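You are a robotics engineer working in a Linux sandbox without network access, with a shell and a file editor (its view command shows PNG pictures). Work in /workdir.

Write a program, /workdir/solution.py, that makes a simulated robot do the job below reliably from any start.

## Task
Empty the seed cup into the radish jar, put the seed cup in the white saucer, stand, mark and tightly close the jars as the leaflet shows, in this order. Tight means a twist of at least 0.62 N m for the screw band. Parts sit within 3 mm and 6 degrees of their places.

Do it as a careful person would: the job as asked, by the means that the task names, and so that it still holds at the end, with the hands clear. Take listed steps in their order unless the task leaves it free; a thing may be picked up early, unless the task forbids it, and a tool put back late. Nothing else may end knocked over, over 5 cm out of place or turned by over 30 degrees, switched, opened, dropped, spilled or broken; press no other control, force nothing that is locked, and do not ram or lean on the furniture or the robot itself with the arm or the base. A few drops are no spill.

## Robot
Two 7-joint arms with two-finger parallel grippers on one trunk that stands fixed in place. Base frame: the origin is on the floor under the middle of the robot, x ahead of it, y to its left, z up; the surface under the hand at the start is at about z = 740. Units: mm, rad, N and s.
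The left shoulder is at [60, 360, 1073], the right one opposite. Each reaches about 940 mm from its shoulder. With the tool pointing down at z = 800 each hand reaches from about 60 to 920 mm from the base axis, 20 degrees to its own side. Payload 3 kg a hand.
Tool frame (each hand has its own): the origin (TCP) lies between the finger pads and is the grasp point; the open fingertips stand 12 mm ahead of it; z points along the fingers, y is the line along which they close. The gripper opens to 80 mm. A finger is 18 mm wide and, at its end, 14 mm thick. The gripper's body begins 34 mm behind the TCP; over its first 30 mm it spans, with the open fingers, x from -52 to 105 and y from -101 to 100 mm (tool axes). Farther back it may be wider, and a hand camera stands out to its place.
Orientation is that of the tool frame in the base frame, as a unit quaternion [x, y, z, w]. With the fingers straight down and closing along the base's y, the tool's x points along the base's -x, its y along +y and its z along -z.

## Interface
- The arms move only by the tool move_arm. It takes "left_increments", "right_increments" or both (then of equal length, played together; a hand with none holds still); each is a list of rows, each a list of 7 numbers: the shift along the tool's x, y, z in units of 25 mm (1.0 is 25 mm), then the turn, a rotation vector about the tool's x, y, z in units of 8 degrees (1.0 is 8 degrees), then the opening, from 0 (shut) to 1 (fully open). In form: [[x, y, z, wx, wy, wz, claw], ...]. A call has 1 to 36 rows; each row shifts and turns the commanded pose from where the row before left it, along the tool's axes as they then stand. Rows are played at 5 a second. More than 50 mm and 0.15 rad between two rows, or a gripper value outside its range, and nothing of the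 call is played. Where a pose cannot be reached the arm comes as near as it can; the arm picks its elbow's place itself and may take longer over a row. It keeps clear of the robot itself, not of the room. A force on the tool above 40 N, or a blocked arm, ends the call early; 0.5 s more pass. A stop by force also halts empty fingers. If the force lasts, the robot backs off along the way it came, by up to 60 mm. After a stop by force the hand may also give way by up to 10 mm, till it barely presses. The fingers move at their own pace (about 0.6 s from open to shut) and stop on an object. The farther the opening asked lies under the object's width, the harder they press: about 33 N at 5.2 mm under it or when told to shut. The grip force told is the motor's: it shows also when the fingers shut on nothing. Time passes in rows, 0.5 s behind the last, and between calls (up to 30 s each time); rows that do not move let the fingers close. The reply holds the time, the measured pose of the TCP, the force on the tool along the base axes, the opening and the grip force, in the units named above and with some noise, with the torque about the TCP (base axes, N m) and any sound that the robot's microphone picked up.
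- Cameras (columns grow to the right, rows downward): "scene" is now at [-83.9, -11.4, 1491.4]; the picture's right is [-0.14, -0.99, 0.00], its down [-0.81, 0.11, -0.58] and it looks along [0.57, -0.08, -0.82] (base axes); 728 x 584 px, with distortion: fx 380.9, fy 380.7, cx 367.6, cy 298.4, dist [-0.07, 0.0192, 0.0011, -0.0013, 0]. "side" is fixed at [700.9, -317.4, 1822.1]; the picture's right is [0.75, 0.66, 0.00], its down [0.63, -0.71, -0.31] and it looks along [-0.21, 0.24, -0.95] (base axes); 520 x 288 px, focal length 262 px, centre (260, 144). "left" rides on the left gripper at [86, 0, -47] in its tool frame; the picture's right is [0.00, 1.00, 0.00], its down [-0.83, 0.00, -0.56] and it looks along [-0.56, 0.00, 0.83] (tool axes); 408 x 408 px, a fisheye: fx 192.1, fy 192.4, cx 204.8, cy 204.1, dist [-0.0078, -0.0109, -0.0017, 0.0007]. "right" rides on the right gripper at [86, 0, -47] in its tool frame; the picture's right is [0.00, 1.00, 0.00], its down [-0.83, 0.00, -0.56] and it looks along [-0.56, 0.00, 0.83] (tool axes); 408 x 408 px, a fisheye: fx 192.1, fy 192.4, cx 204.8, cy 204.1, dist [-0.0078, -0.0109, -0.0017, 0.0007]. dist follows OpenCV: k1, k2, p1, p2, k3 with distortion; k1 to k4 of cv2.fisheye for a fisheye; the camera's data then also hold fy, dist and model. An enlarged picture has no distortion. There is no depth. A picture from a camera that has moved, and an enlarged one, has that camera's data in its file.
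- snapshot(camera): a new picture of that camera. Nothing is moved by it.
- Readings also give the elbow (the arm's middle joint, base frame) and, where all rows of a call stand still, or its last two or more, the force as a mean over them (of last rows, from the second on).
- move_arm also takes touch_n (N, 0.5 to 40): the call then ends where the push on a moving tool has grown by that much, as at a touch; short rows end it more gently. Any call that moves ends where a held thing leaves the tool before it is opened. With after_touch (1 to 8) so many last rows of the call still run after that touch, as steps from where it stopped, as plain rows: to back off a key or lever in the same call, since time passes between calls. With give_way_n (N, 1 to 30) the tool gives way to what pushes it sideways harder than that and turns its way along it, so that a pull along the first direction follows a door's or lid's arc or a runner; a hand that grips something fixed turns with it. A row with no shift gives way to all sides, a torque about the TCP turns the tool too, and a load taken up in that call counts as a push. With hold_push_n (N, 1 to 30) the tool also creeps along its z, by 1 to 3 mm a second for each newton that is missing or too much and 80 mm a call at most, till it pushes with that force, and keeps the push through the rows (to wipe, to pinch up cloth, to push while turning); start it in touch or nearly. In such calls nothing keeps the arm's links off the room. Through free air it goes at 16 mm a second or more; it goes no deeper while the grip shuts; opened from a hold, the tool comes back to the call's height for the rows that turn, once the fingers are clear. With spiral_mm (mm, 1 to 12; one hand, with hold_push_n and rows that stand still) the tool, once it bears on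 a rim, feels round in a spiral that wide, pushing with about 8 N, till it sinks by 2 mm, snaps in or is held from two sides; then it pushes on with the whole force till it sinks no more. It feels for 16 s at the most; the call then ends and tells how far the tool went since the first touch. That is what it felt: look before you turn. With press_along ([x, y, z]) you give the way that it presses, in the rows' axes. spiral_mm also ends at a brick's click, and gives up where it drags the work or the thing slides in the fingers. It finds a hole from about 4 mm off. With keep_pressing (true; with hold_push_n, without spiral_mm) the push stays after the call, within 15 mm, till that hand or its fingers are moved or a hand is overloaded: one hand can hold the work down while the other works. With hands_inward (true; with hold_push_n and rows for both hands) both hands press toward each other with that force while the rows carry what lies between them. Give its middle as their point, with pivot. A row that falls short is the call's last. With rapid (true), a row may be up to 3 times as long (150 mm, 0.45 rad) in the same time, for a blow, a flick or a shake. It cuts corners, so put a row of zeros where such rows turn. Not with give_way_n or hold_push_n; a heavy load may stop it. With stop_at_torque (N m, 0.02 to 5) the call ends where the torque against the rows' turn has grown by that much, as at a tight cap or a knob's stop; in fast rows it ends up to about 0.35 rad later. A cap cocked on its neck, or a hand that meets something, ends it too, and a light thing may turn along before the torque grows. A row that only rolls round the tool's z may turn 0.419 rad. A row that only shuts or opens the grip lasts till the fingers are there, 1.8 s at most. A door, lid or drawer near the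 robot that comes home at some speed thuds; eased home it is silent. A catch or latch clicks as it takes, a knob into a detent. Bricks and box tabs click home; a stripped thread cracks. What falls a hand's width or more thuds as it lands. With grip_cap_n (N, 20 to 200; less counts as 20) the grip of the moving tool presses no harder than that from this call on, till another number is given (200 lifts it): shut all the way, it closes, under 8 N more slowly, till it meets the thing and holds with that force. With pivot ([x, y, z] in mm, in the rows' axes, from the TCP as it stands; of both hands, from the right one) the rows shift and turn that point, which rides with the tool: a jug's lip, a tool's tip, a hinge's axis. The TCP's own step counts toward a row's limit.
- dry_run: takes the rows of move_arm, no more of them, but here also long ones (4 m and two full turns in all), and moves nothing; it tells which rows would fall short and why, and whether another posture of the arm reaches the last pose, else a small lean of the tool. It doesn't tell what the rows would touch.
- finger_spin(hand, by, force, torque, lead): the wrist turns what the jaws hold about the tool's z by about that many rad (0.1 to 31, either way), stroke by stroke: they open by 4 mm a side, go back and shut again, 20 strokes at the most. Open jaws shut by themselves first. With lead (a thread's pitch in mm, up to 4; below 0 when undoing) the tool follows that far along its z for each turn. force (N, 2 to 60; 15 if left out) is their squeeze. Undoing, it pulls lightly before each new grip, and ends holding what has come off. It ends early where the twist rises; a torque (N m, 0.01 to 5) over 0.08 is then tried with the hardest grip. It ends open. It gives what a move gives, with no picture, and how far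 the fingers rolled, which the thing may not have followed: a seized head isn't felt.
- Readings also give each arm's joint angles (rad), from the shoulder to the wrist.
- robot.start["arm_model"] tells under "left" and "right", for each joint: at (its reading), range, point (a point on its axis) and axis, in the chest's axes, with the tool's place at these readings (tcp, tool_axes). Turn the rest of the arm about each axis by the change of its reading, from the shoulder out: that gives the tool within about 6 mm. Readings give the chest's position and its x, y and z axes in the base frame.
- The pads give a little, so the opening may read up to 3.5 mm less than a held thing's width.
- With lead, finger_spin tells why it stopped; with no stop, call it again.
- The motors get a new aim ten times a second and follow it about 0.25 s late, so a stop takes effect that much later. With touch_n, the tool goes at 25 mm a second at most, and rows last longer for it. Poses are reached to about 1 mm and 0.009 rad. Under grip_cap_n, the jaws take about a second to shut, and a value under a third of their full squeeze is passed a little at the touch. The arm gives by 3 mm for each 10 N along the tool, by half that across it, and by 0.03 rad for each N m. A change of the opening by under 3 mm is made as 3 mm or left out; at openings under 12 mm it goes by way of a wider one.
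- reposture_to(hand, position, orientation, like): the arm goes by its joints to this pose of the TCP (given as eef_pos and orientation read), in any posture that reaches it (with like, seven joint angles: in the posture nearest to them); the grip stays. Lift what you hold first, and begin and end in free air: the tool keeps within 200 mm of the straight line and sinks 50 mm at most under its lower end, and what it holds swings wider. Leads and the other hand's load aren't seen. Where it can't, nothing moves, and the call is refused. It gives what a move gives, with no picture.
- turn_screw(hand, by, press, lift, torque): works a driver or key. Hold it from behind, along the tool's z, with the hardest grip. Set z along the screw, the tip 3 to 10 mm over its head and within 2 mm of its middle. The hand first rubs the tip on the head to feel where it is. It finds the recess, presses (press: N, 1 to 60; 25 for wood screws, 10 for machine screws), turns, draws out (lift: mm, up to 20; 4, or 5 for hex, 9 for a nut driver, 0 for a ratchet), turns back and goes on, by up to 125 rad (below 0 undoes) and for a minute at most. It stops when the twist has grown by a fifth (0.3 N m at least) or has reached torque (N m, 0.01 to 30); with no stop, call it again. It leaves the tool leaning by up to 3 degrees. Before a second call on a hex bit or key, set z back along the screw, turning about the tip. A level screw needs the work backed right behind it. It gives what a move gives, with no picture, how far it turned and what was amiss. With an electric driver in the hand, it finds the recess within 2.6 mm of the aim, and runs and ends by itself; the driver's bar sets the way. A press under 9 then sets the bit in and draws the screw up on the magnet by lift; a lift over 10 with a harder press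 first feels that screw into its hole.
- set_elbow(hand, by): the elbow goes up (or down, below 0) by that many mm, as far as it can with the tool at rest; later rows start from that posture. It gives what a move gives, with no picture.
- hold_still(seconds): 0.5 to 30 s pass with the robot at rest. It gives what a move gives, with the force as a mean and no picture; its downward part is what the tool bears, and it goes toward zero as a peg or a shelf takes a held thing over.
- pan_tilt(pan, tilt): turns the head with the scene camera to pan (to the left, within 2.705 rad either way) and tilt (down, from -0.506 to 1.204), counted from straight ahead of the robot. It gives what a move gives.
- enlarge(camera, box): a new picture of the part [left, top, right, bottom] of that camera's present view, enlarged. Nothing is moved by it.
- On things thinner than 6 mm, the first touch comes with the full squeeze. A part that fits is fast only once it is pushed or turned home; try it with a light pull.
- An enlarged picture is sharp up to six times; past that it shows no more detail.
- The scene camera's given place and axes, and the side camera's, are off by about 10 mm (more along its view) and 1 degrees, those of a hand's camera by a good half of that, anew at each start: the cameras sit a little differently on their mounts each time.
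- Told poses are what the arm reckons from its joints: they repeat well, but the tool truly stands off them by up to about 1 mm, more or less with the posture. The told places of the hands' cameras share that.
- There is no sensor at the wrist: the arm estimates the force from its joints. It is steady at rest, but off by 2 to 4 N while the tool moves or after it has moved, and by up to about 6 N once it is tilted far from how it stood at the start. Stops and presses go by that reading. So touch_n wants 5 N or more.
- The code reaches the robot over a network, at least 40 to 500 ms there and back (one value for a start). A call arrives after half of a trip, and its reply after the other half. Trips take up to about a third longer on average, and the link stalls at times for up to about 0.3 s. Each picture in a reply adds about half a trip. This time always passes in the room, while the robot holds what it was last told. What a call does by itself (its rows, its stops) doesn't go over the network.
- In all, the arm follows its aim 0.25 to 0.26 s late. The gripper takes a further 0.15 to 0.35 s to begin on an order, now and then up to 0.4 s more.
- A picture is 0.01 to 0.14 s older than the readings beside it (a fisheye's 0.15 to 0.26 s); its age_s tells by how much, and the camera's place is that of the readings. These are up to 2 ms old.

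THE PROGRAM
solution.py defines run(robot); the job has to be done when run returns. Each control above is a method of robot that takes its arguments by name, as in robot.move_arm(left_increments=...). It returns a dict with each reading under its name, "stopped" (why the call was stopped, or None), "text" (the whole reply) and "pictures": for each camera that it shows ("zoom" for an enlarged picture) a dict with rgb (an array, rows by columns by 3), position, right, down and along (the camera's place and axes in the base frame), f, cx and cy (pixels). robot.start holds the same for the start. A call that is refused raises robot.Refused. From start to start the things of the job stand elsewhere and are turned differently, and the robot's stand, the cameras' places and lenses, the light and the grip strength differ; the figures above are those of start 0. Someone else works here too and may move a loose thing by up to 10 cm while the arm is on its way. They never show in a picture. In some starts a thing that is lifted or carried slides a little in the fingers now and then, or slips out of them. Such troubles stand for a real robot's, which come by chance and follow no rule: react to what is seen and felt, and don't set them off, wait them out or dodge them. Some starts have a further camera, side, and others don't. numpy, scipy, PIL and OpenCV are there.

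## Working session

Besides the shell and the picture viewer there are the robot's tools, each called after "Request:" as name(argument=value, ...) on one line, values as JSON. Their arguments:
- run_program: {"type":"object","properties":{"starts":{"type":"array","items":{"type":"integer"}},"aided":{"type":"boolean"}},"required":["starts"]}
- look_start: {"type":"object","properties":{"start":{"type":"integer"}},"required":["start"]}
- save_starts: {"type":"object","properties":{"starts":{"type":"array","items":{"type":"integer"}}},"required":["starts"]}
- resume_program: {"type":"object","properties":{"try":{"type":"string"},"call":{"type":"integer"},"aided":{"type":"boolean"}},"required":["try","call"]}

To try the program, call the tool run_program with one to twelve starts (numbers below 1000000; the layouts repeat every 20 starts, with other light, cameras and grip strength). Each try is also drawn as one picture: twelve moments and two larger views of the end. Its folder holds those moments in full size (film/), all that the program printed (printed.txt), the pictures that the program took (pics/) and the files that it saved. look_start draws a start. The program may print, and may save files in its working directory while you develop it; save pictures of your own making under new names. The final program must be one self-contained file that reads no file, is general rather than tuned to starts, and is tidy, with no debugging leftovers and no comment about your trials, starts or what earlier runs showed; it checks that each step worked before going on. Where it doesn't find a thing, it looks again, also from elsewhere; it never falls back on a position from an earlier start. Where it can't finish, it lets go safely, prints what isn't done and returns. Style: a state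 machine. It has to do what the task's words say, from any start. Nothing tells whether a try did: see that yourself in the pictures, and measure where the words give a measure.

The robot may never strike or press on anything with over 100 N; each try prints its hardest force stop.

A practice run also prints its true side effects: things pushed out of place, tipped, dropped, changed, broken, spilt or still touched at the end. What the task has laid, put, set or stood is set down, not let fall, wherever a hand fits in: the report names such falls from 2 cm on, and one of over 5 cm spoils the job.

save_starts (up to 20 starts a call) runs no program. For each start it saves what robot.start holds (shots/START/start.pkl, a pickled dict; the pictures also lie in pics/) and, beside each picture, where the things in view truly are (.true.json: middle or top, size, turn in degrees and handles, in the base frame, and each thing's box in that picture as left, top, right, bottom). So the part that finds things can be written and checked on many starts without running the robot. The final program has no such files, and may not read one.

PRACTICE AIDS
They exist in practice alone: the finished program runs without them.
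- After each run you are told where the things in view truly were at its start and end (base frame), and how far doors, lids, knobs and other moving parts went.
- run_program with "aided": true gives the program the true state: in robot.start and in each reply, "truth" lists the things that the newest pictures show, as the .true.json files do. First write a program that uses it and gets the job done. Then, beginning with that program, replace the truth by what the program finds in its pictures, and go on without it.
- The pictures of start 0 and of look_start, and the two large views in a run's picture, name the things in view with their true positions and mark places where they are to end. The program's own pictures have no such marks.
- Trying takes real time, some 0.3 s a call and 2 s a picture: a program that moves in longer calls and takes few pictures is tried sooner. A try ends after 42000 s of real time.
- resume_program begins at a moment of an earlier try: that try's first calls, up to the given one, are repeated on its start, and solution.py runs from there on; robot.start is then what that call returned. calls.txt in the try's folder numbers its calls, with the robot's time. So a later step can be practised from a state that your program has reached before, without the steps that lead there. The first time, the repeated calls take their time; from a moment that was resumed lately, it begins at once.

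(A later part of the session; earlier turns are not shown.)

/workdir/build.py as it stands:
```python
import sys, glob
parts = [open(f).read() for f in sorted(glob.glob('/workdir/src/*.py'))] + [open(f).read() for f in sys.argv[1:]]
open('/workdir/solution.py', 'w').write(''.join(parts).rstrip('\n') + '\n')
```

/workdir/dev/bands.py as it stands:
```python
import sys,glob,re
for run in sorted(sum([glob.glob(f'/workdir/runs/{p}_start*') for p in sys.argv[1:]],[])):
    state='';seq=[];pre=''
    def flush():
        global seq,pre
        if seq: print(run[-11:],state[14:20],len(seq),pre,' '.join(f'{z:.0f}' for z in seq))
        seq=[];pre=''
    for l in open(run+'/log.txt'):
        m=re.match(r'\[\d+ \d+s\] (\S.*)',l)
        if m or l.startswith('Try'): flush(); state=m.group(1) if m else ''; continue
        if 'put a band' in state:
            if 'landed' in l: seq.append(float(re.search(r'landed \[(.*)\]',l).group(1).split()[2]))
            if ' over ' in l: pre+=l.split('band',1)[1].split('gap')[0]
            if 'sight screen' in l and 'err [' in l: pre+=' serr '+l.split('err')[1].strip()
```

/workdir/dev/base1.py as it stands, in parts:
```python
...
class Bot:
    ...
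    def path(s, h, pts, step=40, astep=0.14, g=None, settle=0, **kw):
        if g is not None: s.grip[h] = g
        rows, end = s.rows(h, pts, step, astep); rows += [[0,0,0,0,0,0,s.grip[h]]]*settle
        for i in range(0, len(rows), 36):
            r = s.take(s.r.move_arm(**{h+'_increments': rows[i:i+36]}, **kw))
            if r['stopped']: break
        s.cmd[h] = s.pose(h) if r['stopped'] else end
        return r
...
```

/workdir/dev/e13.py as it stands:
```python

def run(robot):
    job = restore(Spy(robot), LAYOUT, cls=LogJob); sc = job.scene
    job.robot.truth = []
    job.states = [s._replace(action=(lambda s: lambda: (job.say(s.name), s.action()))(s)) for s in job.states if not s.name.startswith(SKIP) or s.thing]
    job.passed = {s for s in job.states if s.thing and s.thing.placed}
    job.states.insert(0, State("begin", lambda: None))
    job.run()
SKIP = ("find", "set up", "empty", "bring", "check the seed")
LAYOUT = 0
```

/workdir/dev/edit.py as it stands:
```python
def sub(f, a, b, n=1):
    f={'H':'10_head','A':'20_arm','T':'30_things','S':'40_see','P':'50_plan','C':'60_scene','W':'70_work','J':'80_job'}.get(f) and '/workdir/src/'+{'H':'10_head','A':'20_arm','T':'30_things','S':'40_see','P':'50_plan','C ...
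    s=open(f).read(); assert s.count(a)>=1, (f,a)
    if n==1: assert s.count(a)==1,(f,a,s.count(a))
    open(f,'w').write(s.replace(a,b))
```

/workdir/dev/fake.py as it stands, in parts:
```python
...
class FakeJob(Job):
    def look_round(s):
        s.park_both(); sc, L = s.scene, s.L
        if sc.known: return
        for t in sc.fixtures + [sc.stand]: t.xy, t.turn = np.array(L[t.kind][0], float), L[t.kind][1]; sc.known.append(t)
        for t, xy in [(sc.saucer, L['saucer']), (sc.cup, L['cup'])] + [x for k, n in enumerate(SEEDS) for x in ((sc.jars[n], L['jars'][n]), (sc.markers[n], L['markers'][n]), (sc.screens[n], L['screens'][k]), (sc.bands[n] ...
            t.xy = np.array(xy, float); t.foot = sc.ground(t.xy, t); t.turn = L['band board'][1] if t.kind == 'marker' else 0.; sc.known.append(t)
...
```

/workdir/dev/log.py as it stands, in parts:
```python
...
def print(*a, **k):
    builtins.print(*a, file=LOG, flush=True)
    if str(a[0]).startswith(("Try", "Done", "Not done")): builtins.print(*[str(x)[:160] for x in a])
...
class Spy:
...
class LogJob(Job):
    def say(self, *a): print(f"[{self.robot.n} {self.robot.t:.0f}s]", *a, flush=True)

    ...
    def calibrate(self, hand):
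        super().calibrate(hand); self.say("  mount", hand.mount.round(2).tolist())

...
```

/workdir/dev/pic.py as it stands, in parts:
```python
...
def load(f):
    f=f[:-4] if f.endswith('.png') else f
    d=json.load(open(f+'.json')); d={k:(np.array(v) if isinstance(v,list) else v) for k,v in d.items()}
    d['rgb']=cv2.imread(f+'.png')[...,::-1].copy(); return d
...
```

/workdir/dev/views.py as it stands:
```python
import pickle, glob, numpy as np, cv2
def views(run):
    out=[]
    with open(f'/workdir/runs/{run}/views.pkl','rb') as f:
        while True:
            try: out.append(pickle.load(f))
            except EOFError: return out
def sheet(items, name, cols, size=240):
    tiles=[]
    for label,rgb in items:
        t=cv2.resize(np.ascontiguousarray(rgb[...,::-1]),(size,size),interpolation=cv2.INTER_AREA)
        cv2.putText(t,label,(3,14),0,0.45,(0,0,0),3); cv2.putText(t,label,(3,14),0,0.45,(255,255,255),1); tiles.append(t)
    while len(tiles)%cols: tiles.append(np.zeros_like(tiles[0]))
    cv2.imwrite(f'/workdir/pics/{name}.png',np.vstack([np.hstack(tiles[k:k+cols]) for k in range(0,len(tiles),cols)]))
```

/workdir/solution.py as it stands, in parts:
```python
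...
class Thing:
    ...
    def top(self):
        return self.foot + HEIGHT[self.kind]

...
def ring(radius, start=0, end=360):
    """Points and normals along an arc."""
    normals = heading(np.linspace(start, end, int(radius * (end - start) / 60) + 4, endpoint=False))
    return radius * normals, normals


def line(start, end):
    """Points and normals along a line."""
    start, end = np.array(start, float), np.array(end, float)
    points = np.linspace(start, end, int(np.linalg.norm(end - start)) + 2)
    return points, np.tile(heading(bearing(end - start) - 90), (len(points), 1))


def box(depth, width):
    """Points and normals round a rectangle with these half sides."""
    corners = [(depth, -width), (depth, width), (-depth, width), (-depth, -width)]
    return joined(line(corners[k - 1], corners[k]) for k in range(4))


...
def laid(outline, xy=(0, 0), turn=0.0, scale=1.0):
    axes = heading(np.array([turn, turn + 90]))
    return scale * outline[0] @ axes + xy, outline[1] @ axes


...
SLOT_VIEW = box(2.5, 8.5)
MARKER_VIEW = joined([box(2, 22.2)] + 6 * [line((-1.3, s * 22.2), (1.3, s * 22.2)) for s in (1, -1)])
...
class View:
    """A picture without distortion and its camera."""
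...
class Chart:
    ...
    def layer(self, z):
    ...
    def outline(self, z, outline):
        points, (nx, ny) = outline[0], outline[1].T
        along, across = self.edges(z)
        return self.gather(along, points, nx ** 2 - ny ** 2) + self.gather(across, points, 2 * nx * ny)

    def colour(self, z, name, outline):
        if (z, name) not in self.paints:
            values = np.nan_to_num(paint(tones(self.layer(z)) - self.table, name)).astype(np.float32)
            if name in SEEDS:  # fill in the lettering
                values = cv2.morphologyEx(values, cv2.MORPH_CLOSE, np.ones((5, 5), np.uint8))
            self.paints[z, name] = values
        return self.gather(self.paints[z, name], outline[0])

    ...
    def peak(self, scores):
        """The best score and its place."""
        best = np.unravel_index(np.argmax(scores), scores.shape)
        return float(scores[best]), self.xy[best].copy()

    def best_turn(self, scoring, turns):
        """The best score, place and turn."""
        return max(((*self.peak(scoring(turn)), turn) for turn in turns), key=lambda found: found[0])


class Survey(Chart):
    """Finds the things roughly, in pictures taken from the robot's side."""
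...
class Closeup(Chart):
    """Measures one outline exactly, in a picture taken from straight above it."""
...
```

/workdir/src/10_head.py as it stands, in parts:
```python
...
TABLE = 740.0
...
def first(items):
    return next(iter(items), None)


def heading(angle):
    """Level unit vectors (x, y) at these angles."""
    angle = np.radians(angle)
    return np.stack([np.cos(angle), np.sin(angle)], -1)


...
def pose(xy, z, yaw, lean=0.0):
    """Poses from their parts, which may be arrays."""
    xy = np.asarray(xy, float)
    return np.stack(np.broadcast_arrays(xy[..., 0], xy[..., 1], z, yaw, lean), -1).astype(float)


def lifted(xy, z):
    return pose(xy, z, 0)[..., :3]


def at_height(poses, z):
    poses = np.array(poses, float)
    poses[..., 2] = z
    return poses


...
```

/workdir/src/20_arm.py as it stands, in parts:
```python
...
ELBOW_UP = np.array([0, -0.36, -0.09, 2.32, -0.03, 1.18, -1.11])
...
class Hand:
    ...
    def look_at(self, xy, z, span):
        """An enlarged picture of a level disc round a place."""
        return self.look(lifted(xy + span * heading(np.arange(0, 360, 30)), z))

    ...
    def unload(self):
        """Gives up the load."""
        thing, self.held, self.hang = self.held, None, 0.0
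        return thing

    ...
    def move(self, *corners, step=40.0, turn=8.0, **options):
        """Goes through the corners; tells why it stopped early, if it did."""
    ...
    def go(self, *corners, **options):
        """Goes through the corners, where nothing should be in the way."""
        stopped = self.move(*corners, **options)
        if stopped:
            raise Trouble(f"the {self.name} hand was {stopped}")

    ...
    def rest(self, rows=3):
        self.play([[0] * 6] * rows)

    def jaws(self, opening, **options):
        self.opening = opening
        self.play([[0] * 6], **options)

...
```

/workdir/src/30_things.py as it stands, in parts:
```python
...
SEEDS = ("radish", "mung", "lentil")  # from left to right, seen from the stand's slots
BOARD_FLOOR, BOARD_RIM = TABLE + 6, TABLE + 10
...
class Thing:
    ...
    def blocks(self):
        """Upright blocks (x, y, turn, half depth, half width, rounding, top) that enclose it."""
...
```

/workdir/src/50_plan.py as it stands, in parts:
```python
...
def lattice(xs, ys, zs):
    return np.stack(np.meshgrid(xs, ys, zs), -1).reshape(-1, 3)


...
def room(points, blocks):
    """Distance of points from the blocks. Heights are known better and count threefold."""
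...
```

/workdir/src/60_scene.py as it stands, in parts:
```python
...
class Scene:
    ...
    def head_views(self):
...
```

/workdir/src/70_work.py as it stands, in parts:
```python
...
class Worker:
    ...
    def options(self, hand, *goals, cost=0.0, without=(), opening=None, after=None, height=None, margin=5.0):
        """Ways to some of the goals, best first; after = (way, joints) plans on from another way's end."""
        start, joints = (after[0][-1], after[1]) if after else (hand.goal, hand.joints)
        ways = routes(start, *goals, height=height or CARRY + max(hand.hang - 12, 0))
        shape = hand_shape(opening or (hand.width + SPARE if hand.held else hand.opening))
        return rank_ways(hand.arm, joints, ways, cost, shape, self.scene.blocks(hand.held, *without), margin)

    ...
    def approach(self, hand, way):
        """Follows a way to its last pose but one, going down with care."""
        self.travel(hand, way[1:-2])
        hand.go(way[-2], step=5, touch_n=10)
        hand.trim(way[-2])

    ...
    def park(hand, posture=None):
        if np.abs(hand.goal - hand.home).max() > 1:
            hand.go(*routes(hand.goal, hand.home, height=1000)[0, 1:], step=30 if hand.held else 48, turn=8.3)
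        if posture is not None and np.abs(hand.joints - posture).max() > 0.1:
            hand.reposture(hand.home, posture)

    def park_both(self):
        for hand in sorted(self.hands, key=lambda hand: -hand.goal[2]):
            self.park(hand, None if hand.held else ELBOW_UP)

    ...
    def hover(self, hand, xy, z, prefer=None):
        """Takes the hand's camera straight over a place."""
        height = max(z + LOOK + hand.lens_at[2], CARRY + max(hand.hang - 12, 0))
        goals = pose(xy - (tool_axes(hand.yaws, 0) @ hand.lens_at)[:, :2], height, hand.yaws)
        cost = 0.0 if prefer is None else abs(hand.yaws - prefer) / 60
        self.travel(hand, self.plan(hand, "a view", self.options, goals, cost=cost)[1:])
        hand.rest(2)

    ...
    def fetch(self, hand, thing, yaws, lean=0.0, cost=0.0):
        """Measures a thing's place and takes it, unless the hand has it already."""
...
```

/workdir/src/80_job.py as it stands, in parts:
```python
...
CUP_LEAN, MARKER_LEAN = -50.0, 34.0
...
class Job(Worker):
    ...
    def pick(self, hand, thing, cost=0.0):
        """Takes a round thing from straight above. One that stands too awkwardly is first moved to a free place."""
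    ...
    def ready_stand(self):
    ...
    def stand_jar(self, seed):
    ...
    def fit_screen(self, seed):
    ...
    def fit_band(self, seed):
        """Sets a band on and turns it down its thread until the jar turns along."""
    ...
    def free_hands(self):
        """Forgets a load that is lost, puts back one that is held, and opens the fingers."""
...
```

```bash
cd /workdir && grep -v "landed\|sight" runs/043_start80/log.txt | cut -c1-230; python3 dev/bands.py 043 | cut -c1-220
```

```text
[19 644s]   mount [-1.99, 2.7, 2.93, 0.05, -0.01, -0.02]
[19 644s] put a band on the radish jar
[35 674s]    took band yaw 45 own [0.71 0.42] dz -8.0 tilt 0 gap 55.4 grip 28.7
[44 691s]    over band yaw 215 own [0.95 0.31] dz -8.1 tilt 0 gap 55.4 grip 28.7
[79 751s]   stroke 852.0 848.9 True
[89 771s]   stroke 848.9 846.6 True
[99 791s]   stroke 846.6 846.1 False
[102 795s] put a band on the mung jar
[116 820s]    took band yaw 180 own [-0.   0.4] dz -7.4 tilt 0 gap 55.4 grip 28.7
[125 835s]    over band yaw 209 own [-0.1  -0.17] dz -7.7 tilt 0 gap 55.4 grip 29.3
[168 906s]   stroke 852.0 848.5 True
[178 925s]   stroke 848.5 846.0 True
[188 946s]   stroke 846.0 846.0 False
[191 949s] put a band on the lentil jar
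[205 975s]    took band yaw 90 own [ 0.3 -0.4] dz -7.1 tilt 0 gap 55.1 grip 28.8
[213 989s]    over band yaw 203 own [0.59 0.62] dz -7.2 tilt 0 gap 55.1 grip 29.4
Trying to put a band on the lentil jar: the band stops 12 mm over its seat
   [334] heard: thud
   [334] stopped: stopped in row 18 (right hand): the held thing left the tool; the commanded pose is now the measured one
Trying to recover: the right hand was stopped in row 18 (right hand): the held thing left the tool; the commanded pose is now the measured one
[341 1173s] put a band on the lentil jar
[358 1205s]    took band yaw 75 own [ 0.95 -0.06] dz -7.4 tilt 0 gap 55.3 grip 28.8
[366 1220s]    over band yaw 203 own [0.41 0.7 ] dz -8.1 tilt 0 gap 55.3 grip 28.8
[372 1239s]   stroke 852.0 849.1 True
[382 1259s]   stroke 849.1 846.0 True
[392 1279s]   stroke 846.0 846.0 False
[395 1283s] mark the radish jar
[411 1314s]    took radish marker yaw -1 own [ 0.3 -0.1] dz -15.4 tilt 0 gap 44.0 grip 17.5
[417 1328s]    over radish marker yaw 0 own [0.9 0.1] dz -15.6 tilt 0 gap 44.0 grip 17.3
[423 1342s] mark the mung jar
[441 1378s]    took mung marker yaw -1 own [-0.49 -0.51] dz -16.0 tilt 0 gap 44.0 grip 17.0
[447 1391s]    over mung marker yaw 0 own [-0.6 -0.4] dz -16.7 tilt 0 gap 44.0 grip 17.6
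[453 1405s] mark the lentil jar
[469 1432s]    took lentil marker yaw -1 own [-0.6  -0.11] dz -15.9 tilt 0 gap 44.0 grip 17.2
[475 1445s]    over lentil marker yaw 0 own [0.  0.1] dz -15.6 tilt 0 gap 44.0 grip 17.5
[481 1459s] tighten the radish jar
[497 1489s]    took radish closed jar yaw 45 own [ 0.57 -0.14] dz -7.1 tilt 1 gap 55.2 grip 29.4
[517 1521s]   twist 1.0 grip 27.5 27.4 -0/1 4/6 4/7 3/5 4/5 5/5 5/6 8/10 10/12 gap 54.6 56.4 F [ 3.8 -1.2  0.3]
[518 1521s]    twisted radish closed jar yaw 20 own [-1.43 -0.12] dz -8.3 tilt 1 gap 54.6 grip 27.5
The radish jar's band took 1.00 N m.
[522 1530s] stand the radish jar
[531 1549s]    over radish closed jar yaw 120 own [-1.25  0.03] dz -8.6 tilt 1 gap 54.6 grip 27.3
[547 1576s] tighten the mung jar
[560 1594s]    took mung closed jar yaw 60 own [0.21 0.24] dz -8.0 tilt 0 gap 55.4 grip 29.6
[591 1639s]   twist 0.91 grip 26.8 28.8 -1/2 4/7 2/4 2/3 3/4 6/7 8/9 8/10 8/9 7/8 7/8 6/8 4/7 4/6 4/6 3/5 4/6 6/8 6/10 8/11 gap 54.7 57.4 F [ 1.3 -0.4  0.8]
[592 1639s]    twisted mung closed jar yaw -2 own [-0.91  0.27] dz -7.8 tilt 0 gap 54.7 grip 26.8
The mung jar's band took 0.91 N m.
[598 1650s] stand the mung jar
[607 1667s]    over mung closed jar yaw 120 own [-0.92 -0.39] dz -8.9 tilt 1 gap 54.7 grip 27.2
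[613 1680s] tighten the lentil jar
[627 1700s]    took lentil closed jar yaw 45 own [ 0.49 -0.49] dz -8.3 tilt 0 gap 54.7 grip 29.1
[642 1725s]   twist 0.92 grip 28.9 28.9 -1/2 4/7 8/10 8/11 gap 54.7 57.1 F [ 0.9  0.3 -0.8]
[643 1725s]    twisted lentil closed jar yaw 30 own [0.36 0.02] dz -8.1 tilt 0 gap 54.7 grip 28.9
The lentil jar's band took 0.92 N m.
[649 1736s] stand the lentil jar
[658 1752s]    over lentil closed jar yaw 90 own [0.3 0.1] dz -7.2 tilt 0 gap 54.7 grip 29.7
[664 1765s] check the radish marker
[667 1769s] check the mung marker
[670 1773s] check the lentil marker
[673 1777s] take the hands away
Done.
043_start80 the ra 7  serr [-0.15 -0.43] tilt 0 yaw 215 own [0.95 0.31] dz -8.1 tilt 0  5 5 5 4 5 5 -0
043_start80 the mu 9  serr [ 0.39 -1.17] tilt 0 yaw 209 own [-0.1  -0.17] dz -7.7 tilt 0  4 4 5 4 5 5 4 5 -1
043_start80 the le 25  serr [-0.01 -0.39] tilt 0 yaw 203 own [0.59 0.62] dz -7.2 tilt 0  11 11 11 11 12 11 7 10 11 11 11 11 11 11 11 11 11 11 11 11 11 11 11 10 12
043_start80 the le 1  serr [ 0.63 -0.57] tilt 0 yaw 203 own [0.41 0.7 ] dz -8.1 tilt 0  0
```

```bash
cd /workdir/dev && python3 - <<'EOF'
from edit import sub
sub('W','''    """The likeliest place of a seat with this play, after these landings on its edge.

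    A load sits least surely across the fingers. Old landings tell less, as the seat may have moved.
    """''','''    """The likeliest place of a seat with this play, after these landings on its edge.

    A load sits least surely across the fingers. Old landings tell less, as the seat may have moved,
    and the first one may have been no more than a rub.
    """''')
sub('W','enumerate(reversed(landings)):','enumerate(reversed(landings[1:])):')
sub('W','landing[2] < hand.at[2] + 4.5]','landing[2] < hand.at[2] + 3.5]')
sub('W','hand.at[2] + 4), step=5)','hand.at[2] + 3), step=5)')
EOF
cat > e14.py <<'EOF'

def run(robot):
    job = LogJob(Spy(robot)); sc = job.scene; robot = job.robot
    rng = np.random.default_rng(int(robot.start["left_eef_pos"][0] * 10))
    job.look_round(); job.calibrate(job.left); job.calibrate(job.right); job.ready_stand()
    job.stand_jar("mung"); job.fit_screen("mung"); job.fit_band("mung")
    laid_down = []
    def topple(hand, thing, lean, z, need, reach):
        spots = lattice(np.arange(470, 780, 15.0), hand.side * np.arange(0, 470, 15.0), [0])[:, :2]
        tall = [b for b in sc.blocks(thing) if b[-1] > BOARD_RIM]
        free = np.minimum(room(lifted(spots, TABLE), [b[:5] + (b[5] + 20, b[6]) for b in tall]) + 20, spots[:, 0] - min(b.xy[0] for b in sc.boards) + 150)
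        for xy in laid_down: free = np.minimum(free, np.linalg.norm(spots - xy, axis=1) - 50)
        for k in np.argsort(-np.minimum(free, need) + rng.random(len(free))):
            yaws = rng.permutation(hand.yaws)[:4]
            goals = pose(spots[k] + reach * heading(yaws), z, yaws, lean)
            way = first(job.options(hand, at_height(goals, z + 25), goals))
            if way: break
        job.approach(hand, way[0]); hand.move(at_height(hand.goal, z - 20), step=3, touch_n=7)
        hand.jaws(80); hand.rest(5); hand.go(at_height(hand.goal, 950)); hand.unload().xy = spots[k]; laid_down.append(spots[k]); job.park(hand, ELBOW_UP)
    for seed in SEEDS:
        hand = job.right if seed == "mung" else job.left
        try: job.pick(hand, sc.jars[seed]); topple(hand, sc.jars[seed], -48, 840 + 6 * (seed == "mung"), 75, 20)
        except Trouble as t: print("Trying", t); job.free_hands()
    for seed in SEEDS:
        try: job.fetch(job.right, sc.markers[seed], np.array([0.0, 180.0]), MARKER_LEAN); topple(job.right, sc.markers[seed], -20, 778, 40, 0)
        except Trouble as t: print("Trying", t); job.free_hands()
    job.park_both(); job.say("laid")
    import pickle
    out = dict(head=sc.head_views(), close=[]); T = robot.snapshot(camera="scene")["truth"]; out["truth"] = T
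    out["scene"] = {k: v for k, v in vars(sc).items() if k != "robot"}
    for t in T:
        if t["name"].endswith(("jar", "marker")):
            xy = np.array(t["centre"][:2], float); hand = job.left if xy[1] > 0 else job.right
            print(t)
            try:
                job.hover(hand, xy + rng.normal(0, 10, 2), 860 if t["name"].endswith("jar") else 794)
                v = hand.look_at(xy, t["centre"][2], 110 if t["name"].endswith("jar") else 70); out["close"].append((t, vars(v), robot.pic["rgb"]))
            except Trouble as e: print("Trying", e)
    job.park_both()
    out["head"] = [vars(v) for v in out["head"]]
    out["scene"] = dict(things=[(t.kind, t.seed, t.xy, t.turn, t.foot, t.placed) for t in sc.known], pairs=sc.pairs)
    pickle.dump(out, open("lying.pkl", "wb")); builtins.print("calls", robot.n)
EOF
cd .. && python3 build.py dev/log.py dev/e14.py
```

```text
(no output)
```

Request:
run_program(starts=[82,91,97], aided=true)

```text
start 82: the program ran to its end; ended at 464 s after 295 calls; force stops 0; side effects: none; picture: runs/044_start82/film.png
truly, at the start (base frame, mm): seed cup middle [563.0, 225.0, 763.0], turned 104.0 degrees; radish jar middle [730.0, 297.0, 798.0], turned 36.0 degrees; cup saucer top [602.0, 336.0, 750.0], turned -88.0 degrees; wooden jar stand middle [617.0, 8.0, 757.0], turned -89.0 degrees; radish marker middle [791.0, -426.0, 770.0], turned -91.0 degrees; sprouting screen middle [573.0, -245.0, 752.0], turned 70.0 degrees; mung jar middle [765.0, 383.0, 798.0], turned -90.0 degrees; mung marker middle [794.0, -266.0, 770.0], turned -91.0 degrees; sprouting screen middle [593.0, -342.0, 752.0], turned -91.0 degrees; lentil jar middle [765.0, 207.0, 798.0], turned -90.0 degrees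; lentil marker middle [793.0, -346.0, 770.0], turned -91.0 degrees; sprouting screen middle [610.0, -422.0, 752.0], turned -161.0 degrees; screw band middle [656.0, -255.0, 756.0], turned 65.0 degrees; screw band middle [688.0, -344.0, 756.0], turned 89.0 degrees; screw band middle [686.0, -432.0, 756.0], turned 89.0 degrees
truly, at the end (base frame, mm): seed cup middle [563.0, 225.0, 763.0], turned 104.0 degrees; radish jar middle [1249.0, 752.0, 768.0], turned -152.0 degrees; cup saucer top [602.0, 336.0, 750.0], turned -88.0 degrees; wooden jar stand middle [617.0, 8.0, 757.0], turned -89.0 degrees; radish marker middle [792.0, -427.0, 770.0], turned -92.0 degrees; sprouting screen middle [575.0, -245.0, 752.0], turned 70.0 degrees; mung jar middle [759.0, -91.0, 769.0], turned 135.0 degrees; mung marker middle [797.0, -269.0, 770.0], turned -93.0 degrees; sprouting screen middle [722.0, -129.0, 767.0], turned 135.0 degrees; lentil jar middle [739.0, 289.0, 775.0], turned 121.0 degrees; lentil marker middle [732.0, -221.0, 751.0], turned -46.0 degrees; sprouting screen middle [611.0, -422.0, 752.0], turned -161.0 degrees; screw band middle [657.0, -256.0, 756.0], turned 65.0 degrees; screw band middle [723.0, -128.0, 768.0], turned 165.0 degrees; screw band middle [687.0, -433.0, 756.0], turned 88.0 degrees; white saucer middle [602.0, 336.0, 753.0], turned -88.0 degrees
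Trying the right hand has no free way to the radish marker
Trying the right hand has no free way to the mung marker
Trying the left hand has no free way to a view
calls 295

start 91: the program ran to its end; ended at 667 s after 319 calls; force stops 0; side effects: none; picture: runs/044_start91/film.png
truly, at the start (base frame, mm): seed cup middle [549.0, 269.0, 763.0], turned 14.0 degrees; radish jar middle [665.0, 299.0, 798.0], turned -88.0 degrees; cup saucer top [530.0, 388.0, 751.0], turned 94.0 degrees; wooden jar stand middle [643.0, -5.0, 757.0], turned -106.0 degrees; radish marker middle [690.0, -385.0, 770.0], turned -90.0 degrees; sprouting screen middle [490.0, -217.0, 752.0], turned -90.0 degrees; mung jar middle [634.0, 393.0, 798.0], turned 149.0 degrees; mung marker middle [690.0, -225.0, 770.0], turned -90.0 degrees; sprouting screen middle [490.0, -305.0, 752.0], turned -90.0 degrees; lentil jar middle [628.0, 221.0, 798.0], turned 171.0 degrees; lentil marker middle [690.0, -305.0, 770.0], turned -90.0 degrees; sprouting screen middle [490.0, -393.0, 752.0], turned -90.0 degrees; screw band middle [626.0, -221.0, 756.0], turned 96.0 degrees; screw band middle [585.0, -305.0, 756.0], turned 90.0 degrees; screw band middle [585.0, -393.0, 756.0], turned 90.0 degrees
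truly, at the end (base frame, mm): seed cup middle [549.0, 269.0, 763.0], turned 14.0 degrees; radish jar middle [723.0, 314.0, 777.0], turned 83.0 degrees; cup saucer top [530.0, 388.0, 751.0], turned 94.0 degrees; wooden jar stand middle [641.0, -1.0, 757.0], turned -90.0 degrees; radish marker middle [690.0, -385.0, 770.0], turned -90.0 degrees; sprouting screen middle [490.0, -217.0, 752.0], turned -90.0 degrees; mung jar middle [767.0, -454.0, 768.0], turned -14.0 degrees; mung marker middle [690.0, -225.0, 770.0], turned -90.0 degrees; sprouting screen middle [779.0, -403.0, 769.0], turned 167.0 degrees; lentil jar middle [638.0, 428.0, 778.0], turned 26.0 degrees; lentil marker middle [510.0, -158.0, 749.0], turned -133.0 degrees; sprouting screen middle [490.0, -393.0, 752.0], turned -90.0 degrees; screw band middle [626.0, -221.0, 756.0], turned 96.0 degrees; screw band middle [778.0, -405.0, 768.0], turned 167.0 degrees; screw band middle [585.0, -393.0, 756.0], turned 90.0 degrees; white saucer middle [530.0, 388.0, 754.0], turned 94.0 degrees
Trying the right hand has no free way to the radish marker
Trying the right hand has no free way to the mung marker
calls 319

start 97: the program ran to its end; ended at 565 s after 372 calls; force stops 0; side effects: none; picture: runs/044_start97/film.png
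truly, at the start (base frame, mm): seed cup middle [505.0, 43.0, 757.0], turned -5.0 degrees; radish jar middle [558.0, 152.0, 792.0], turned 162.0 degrees; cup saucer top [621.0, 414.0, 750.0], turned -177.0 degrees; wooden jar stand middle [712.0, 36.0, 757.0], turned -94.0 degrees; radish marker middle [760.0, -376.0, 770.0], turned -85.0 degrees; sprouting screen middle [537.0, -216.0, 752.0], turned 35.0 degrees; mung jar middle [715.0, 433.0, 798.0], turned -90.0 degrees; mung marker middle [745.0, -217.0, 770.0], turned -85.0 degrees; sprouting screen middle [526.0, -311.0, 752.0], turned 50.0 degrees; lentil jar middle [732.0, 296.0, 798.0], turned 128.0 degrees; lentil marker middle [752.0, -297.0, 770.0], turned -85.0 degrees; sprouting screen middle [562.0, -403.0, 752.0], turned -85.0 degrees; screw band middle [640.0, -219.0, 756.0], turned 95.0 degrees; screw band middle [648.0, -307.0, 756.0], turned 95.0 degrees; screw band middle [656.0, -394.0, 756.0], turned 95.0 degrees; jar board middle [645.0, 345.0, 745.0], turned -90.0 degrees
truly, at the end (base frame, mm): seed cup middle [505.0, 43.0, 757.0], turned -5.0 degrees; radish jar middle [705.0, 175.0, 772.0], turned 168.0 degrees; cup saucer top [621.0, 414.0, 750.0], turned -178.0 degrees; wooden jar stand middle [655.0, 0.0, 757.0], turned -60.0 degrees; radish marker middle [760.0, -376.0, 770.0], turned -85.0 degrees; sprouting screen middle [537.0, -216.0, 752.0], turned 35.0 degrees; mung jar middle [587.0, -121.0, 768.0], turned -119.0 degrees; mung marker middle [642.0, -238.0, 748.0], turned 30.0 degrees; sprouting screen middle [633.0, -146.0, 768.0], turned -120.0 degrees; lentil jar middle [709.0, 414.0, 774.0], turned 136.0 degrees; lentil marker middle [752.0, -297.0, 770.0], turned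 -85.0 degrees; sprouting screen middle [562.0, -403.0, 752.0], turned -85.0 degrees; screw band middle [631.0, -146.0, 768.0], turned -119.0 degrees; screw band middle [648.0, -307.0, 756.0], turned 95.0 degrees; screw band middle [656.0, -394.0, 756.0], turned 95.0 degrees; white saucer middle [621.0, 414.0, 753.0], turned -178.0 degrees
Trying the right hand has no free way to the radish marker
Trying the right hand has no free way to the lentil marker
calls 372
```

```bash
cd /workdir
cat > /tmp/ly.py <<'EOF'
import sys,pickle,numpy as np,cv2
sys.path.insert(0,'/workdir/dev'); from views import sheet
items=[];heads=[]
for s in (82,91,97):
    d=pickle.load(open(f'/workdir/runs/044_start{s}/lying.pkl','rb'))
    for t,v,rgb in d['close']:
        if t['tilt']>30: items.append((f"{s} {t['name']} t{t['tilt']} y{t['yaw']:.0f}",rgb)); last=t
    heads.append(np.hstack([cv2.resize((np.exp(v['logs'])-6).clip(0,255).astype(np.uint8),(500,330)) for v in d['head']]))
print(last)
sheet(items,'ly',4,330); cv2.imwrite('/workdir/pics/lyh.png',np.vstack(heads)[...,::-1])
EOF
python3 /tmp/ly.py
```

```text
{'name': 'lentil jar', 'centre': [709.0, 414.0, 774.0], 'size': [58.0, 58.0, 105.0], 'yaw': 136.0, 'tilt': 90, 'foot_top_z': [740.0, 809.0]}
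```

View /workdir/pics/ly.png

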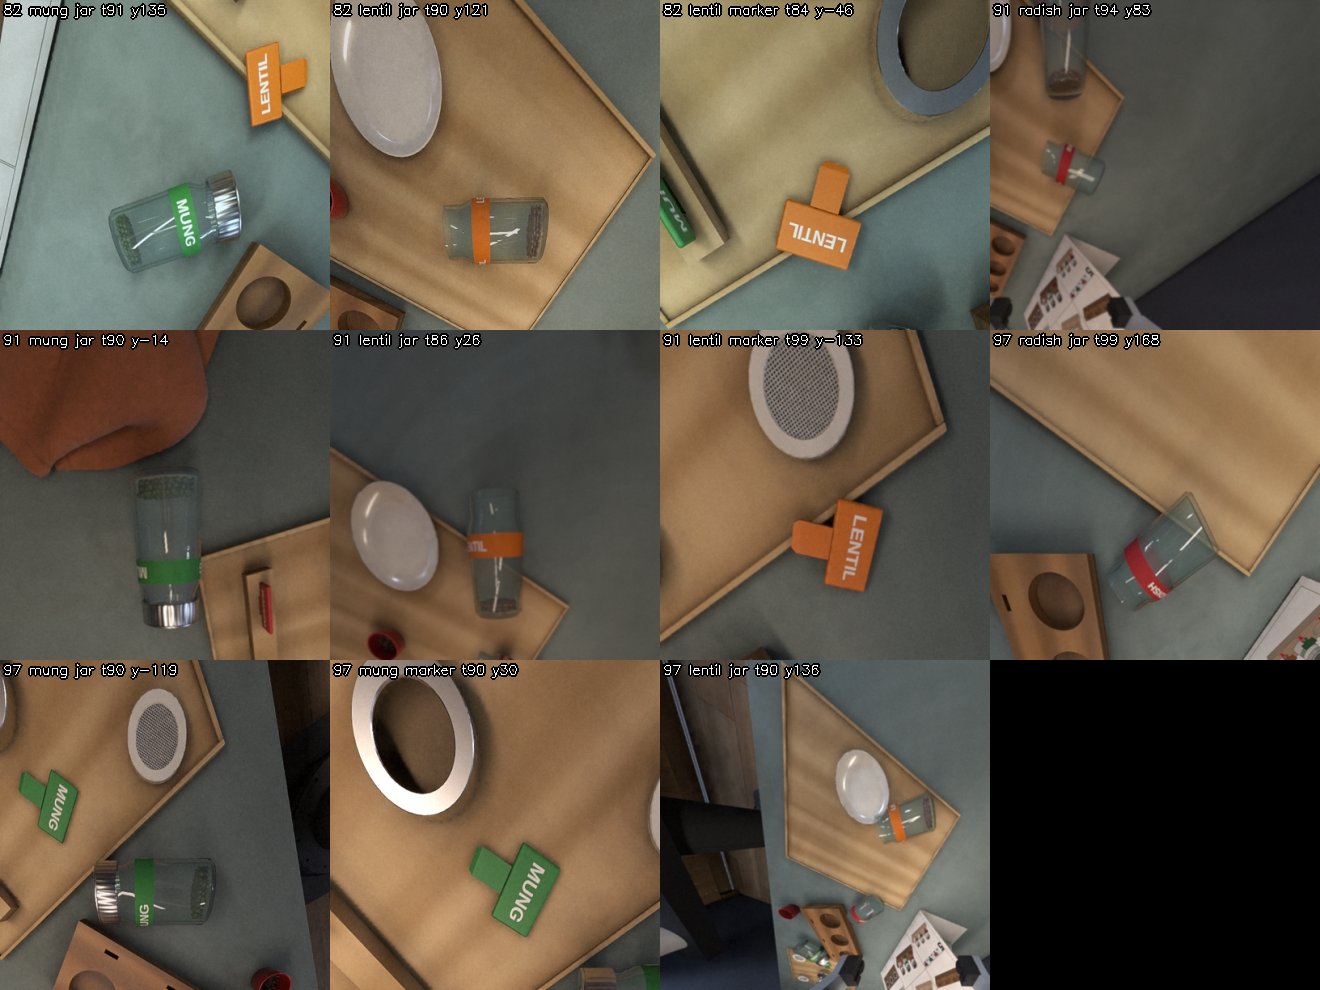

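View /workdir/pics/lyh.png

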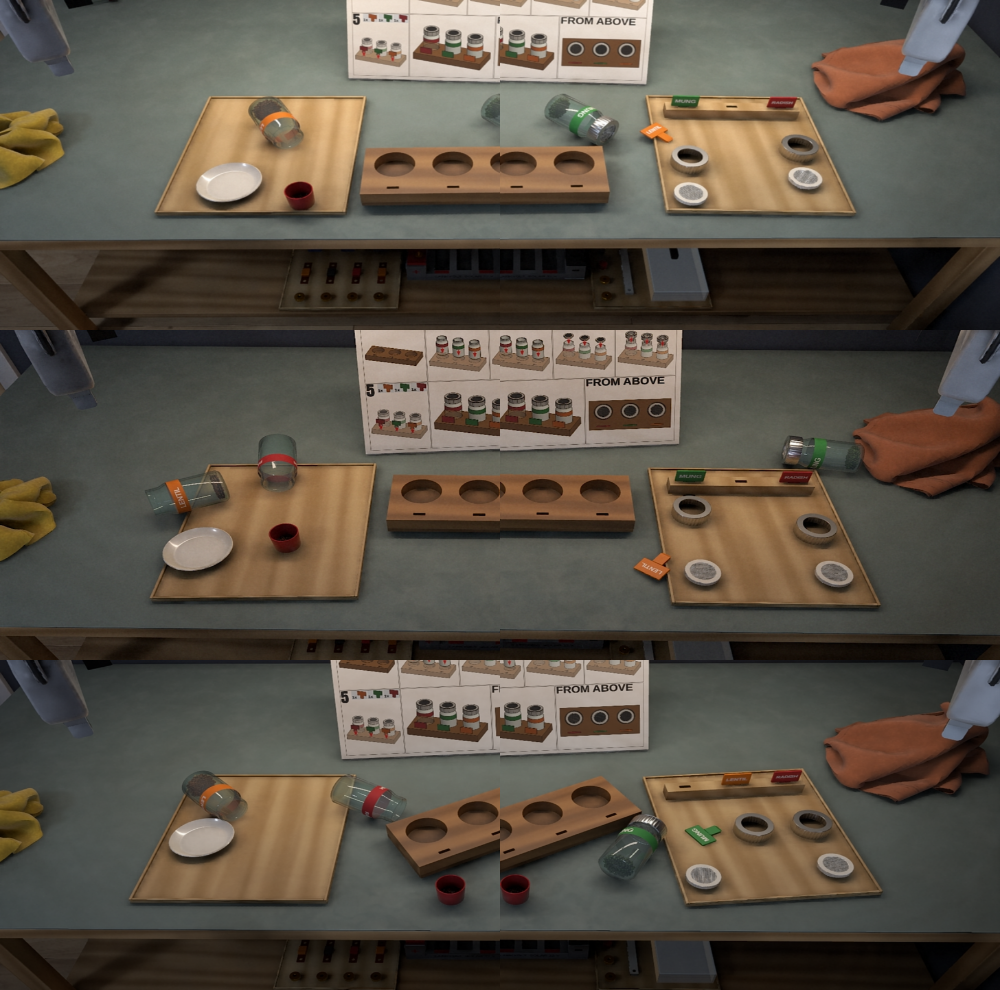

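```bash
cd /workdir/dev && python3 - <<'EOF'
from edit import sub
sub('C','''LOOK = 195.0  # height of a hand's camera over what it measures
''','')
sub('T','''"marker": 48, "stand": 34}''','''"marker": 48, "stand": 34,
          "lying jar": 58, "lying closed jar": 58, "lying marker": 4}''')
sub('T','''LABEL_TOP = 76.5  # over a jar's foot
''','''LABEL_TOP, LABEL_MIDDLE, PLATE_MIDDLE = 76.5, 67.0, 35.0  # over a jar's foot, and over a marker's
LOOK = 195.0  # height of a hand's camera over what it measures
''')
sub('T','''def joined(outlines):''','''def hoop(along, radius):
    """Points and normals of a circle round a lying jar, as seen from over its label."""
    across, up = radius * heading(np.linspace(20, 160, 40)).T
    points = np.stack(np.broadcast_arrays(along, across), -1) * (LOOK / (LOOK - up))[:, None]
    return points, np.tile([1.0, 0.0], (len(points), 1))


def sides(start, end, half):
    """Points and normals along two lines on either side of the x axis."""
    return joined(line((start, s * half), (end, s * half)) for s in (1, -1))


def joined(outlines):''')
sub('T','''MARKER_VIEW = joined([box(2, 22.2)] + 6 * [line((-1.3, s * 22.2), (1.3, s * 22.2)) for s in (1, -1)])
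''','''MARKER_VIEW = joined([box(2, 22.2)] + 6 * [sides(-1.3, 1.3, 22.2)])
# Lying things are placed by the middle of the label or the plate, and their x axis points to their top.
BODY_VIEW = joined([hoop(-9.3, 29.2), hoop(9.3, 29.2), hoop(-66, 28), sides(-63, 16, 29.2)])
LYING_VIEW = {"lying jar": joined([BODY_VIEW, sides(27, 37, 25), hoop(38, 25)]),
              "lying closed jar": joined([BODY_VIEW, sides(28, 46, 28), hoop(27, 28), hoop(47, 28)]),
              "lying marker": joined([box(13, 22), sides(-33, -14, 8), sides(-33, -14, 8)])}
''')
sub('C','''"marker": MARKER_VIEW, "slot": SLOT_VIEW}''','''"marker": MARKER_VIEW, "slot": SLOT_VIEW, **LYING_VIEW}''')
sub('S','''    def scores(self, kind, foot, seed=None):''','''    def patches(self, seed, z):
        """How much each place looks like a small patch in a seed's colour."""
        return self.colour(z, seed, joined(map(ring, (3, 8, 13)))) - self.colour(z, seed, ring(48))

    def scores(self, kind, foot, seed=None):''')
sub('S','''    def fit(self, z, outline, turn, within):''','''    def any_way(self, z, outline, within):
        """Score, place and turn of an outline that lies near the middle and may point anywhere."""
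        near = self.near(self.middle, within)
        return self.best_turn(lambda turn: near * self.outline(z, laid(outline, turn=turn)), np.arange(-180.0, 180, 4))

    def fit(self, z, outline, turn, within):''')
EOF
cd .. && python3 build.py && cat > /tmp/ly2.py <<'EOF'
import sys,pickle,time; sys.path.insert(0,'/workdir'); sys.path.insert(0,'/workdir/dev')
from solution import *
from views import sheet
np.set_printoptions(precision=1,suppress=True)
def mk(d): v=View.__new__(View); v.__dict__.update(d); return v
items=[]
for s in (82,91,97):
    d=pickle.load(open(f'/workdir/runs/044_start{s}/lying.pkl','rb'))
    sv=Survey([mk(v) for v in d['head']])
    for t,v,rgb in d['close']:
        v=mk(v); seed=t['name'].split()[0]; kind='lying '+('marker' if 'marker' in t['name'] else 'closed jar' if seed=='mung' else 'jar')
        xy=np.array(t['centre'][:2]); z=t['centre'][2]+2*(kind=='lying marker') if t['tilt']>30 else 748.
        t0=time.time(); ch=Closeup(v,xy,120,1.0); a=ch.any_way(z,LYING_VIEW[kind],45)
        fs=[Closeup(v,a[1],85).fit(z,LYING_VIEW[kind],a[2]+f,8) for f in (0,180)]
        P=sv.patches(seed,785. if 'jar' in kind else 748.); pk=[]
        for k in range(5):
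            sc,p=sv.peak(P); pk.append(f"{sc:.2f}@{np.linalg.norm(p-a[1]):.0f}"); P=np.where(sv.near(p,50),0,P)
        print(s,t['name'],t['tilt'],f"h{v.at[2]-z:.0f} off{np.linalg.norm(v.at[:2]-a[1]):.0f} any {a[0]:.2f}",a[1]-xy,a[2],'fit',*[f"{f[0]:.2f}/{f[2]:.0f}/{f[3]:.2f}" for f in fs],'|',*pk,f"{time.time()-t0:.1f}s")
        if t['tilt']>30:
            im=np.nan_to_num(np.exp(Closeup(v,a[1],85).layer(z))-6).clip(0,255).astype(np.uint8).copy(); f=fs[0]
            for p in (laid(LYING_VIEW[kind],f[1],f[2],f[3])[0][::3]-a[1]+85)/0.4: cv2.circle(im,(int(p[1]),int(p[0])),1,(0,0,255),-1)
            items.append((f"{s} {t['name']}",im))
sheet(items,'ly',4,300)
EOF
python3 /tmp/ly2.py
```

```text
82 radish marker 0 h241 off48 any 0.44 [-11. -38.] -96.0 fit 0.44/-91/0.92 0.06/83/0.94 | 1.00@736 0.90@69 0.89@627 0.47@591 0.37@705 0.7s
82 mung jar 91 h285 off16 any 0.41 [-10. -10.] -132.0 fit 0.46/-134/0.96 0.23/48/0.96 | 0.75@145 0.70@30 0.40@243 0.16@340 0.06@67 0.9s
82 mung marker 0 h240 off49 any 0.47 [-11.  41.] 92.0 fit 0.45/92/1.01 0.17/270/0.88 | 0.73@152 0.72@67 0.43@341 0.17@460 0.11@173 0.7s
82 lentil jar 90 h280 off16 any 0.53 [-13.  -6.] -148.0 fit 0.51/-149/0.96 0.31/32/0.94 | 1.00@476 0.70@25 0.49@422 0.49@190 0.38@265 0.9s
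82 lentil marker 84 h235 off29 any 0.77 [8. 9.] 44.0 fit 0.79/45/1.00 0.50/224/1.00 | 1.00@11 0.71@528 0.60@786 0.50@349 0.40@261 0.7s
91 radish jar 94 h279 off18 any 0.42 [-15.  -4.] -168.0 fit 0.32/-169/0.97 0.22/9/0.95 | 1.00@195 1.00@705 0.75@13 0.44@307 0.39@322 0.9s
91 radish marker 0 h241 off54 any 0.44 [-11. -40.] -92.0 fit 0.43/-90/0.95 0.13/91/1.05 | 1.00@695 0.99@24 0.77@745 0.47@502 0.44@603 0.7s
91 mung jar 90 h288 off31 any 0.41 [ 4. 14.] 76.0 fit 0.36/75/0.95 0.25/257/0.98 | 1.00@231 0.72@41 0.43@434 0.38@577 0.22@564 0.9s
91 mung marker 0 h241 off12 any 0.47 [-9. 34.] 88.0 fit 0.43/90/1.03 0.18/271/0.97 | 1.00@65 0.73@291 0.47@283 0.41@437 0.22@364 0.7s
91 lentil jar 86 h278 off22 any 0.46 [-9. 10.] 124.0 fit 0.43/122/0.96 0.24/303/0.97 | 0.98@617 0.70@26 0.53@352 0.46@436 0.43@520 0.9s
91 lentil marker 99 h237 off8 any 0.73 [-9.  7.] 140.0 fit 0.79/138/0.98 0.46/318/0.98 | 0.97@13 0.72@608 0.54@301 0.46@235 0.45@376 0.7s
97 radish jar 99 h284 off33 any 0.44 [ -8. -17.] -116.0 fit 0.36/-116/1.00 0.18/66/0.99 | 1.00@552 0.97@243 0.73@21 0.46@228 0.38@330 0.9s
97 radish marker 0 h240 off41 any 0.42 [ -4. -39.] -84.0 fit 0.44/-84/0.95 0.12/96/1.10 | 1.00@32 0.97@503 0.74@570 0.50@542 0.37@669 0.7s
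97 mung jar 90 h287 off7 any 0.37 [13. -5.] -28.0 fit 0.42/-29/0.97 0.24/152/0.93 | 1.00@116 0.77@30 0.42@346 0.39@520 0.19@420 0.9s
97 mung marker 90 h239 off17 any 0.78 [-4. 11.] 120.0 fit 0.79/120/1.00 0.50/299/1.00 | 1.00@30 0.79@65 0.46@416 0.20@512 0.07@446 0.6s
97 lentil jar 90 h282 off32 any 0.44 [-12. -11.] -136.0 fit 0.36/-135/0.95 0.19/45/0.98 | 0.98@727 0.69@18 0.44@475 0.43@440 0.43@336 0.9s
97 lentil marker 0 h240 off58 any 0.36 [-12.  43.] 96.0 fit 0.32/96/1.01 0.25/274/1.01 | 0.98@80 0.71@664 0.47@180 0.45@328 0.44@851 0.6s
```

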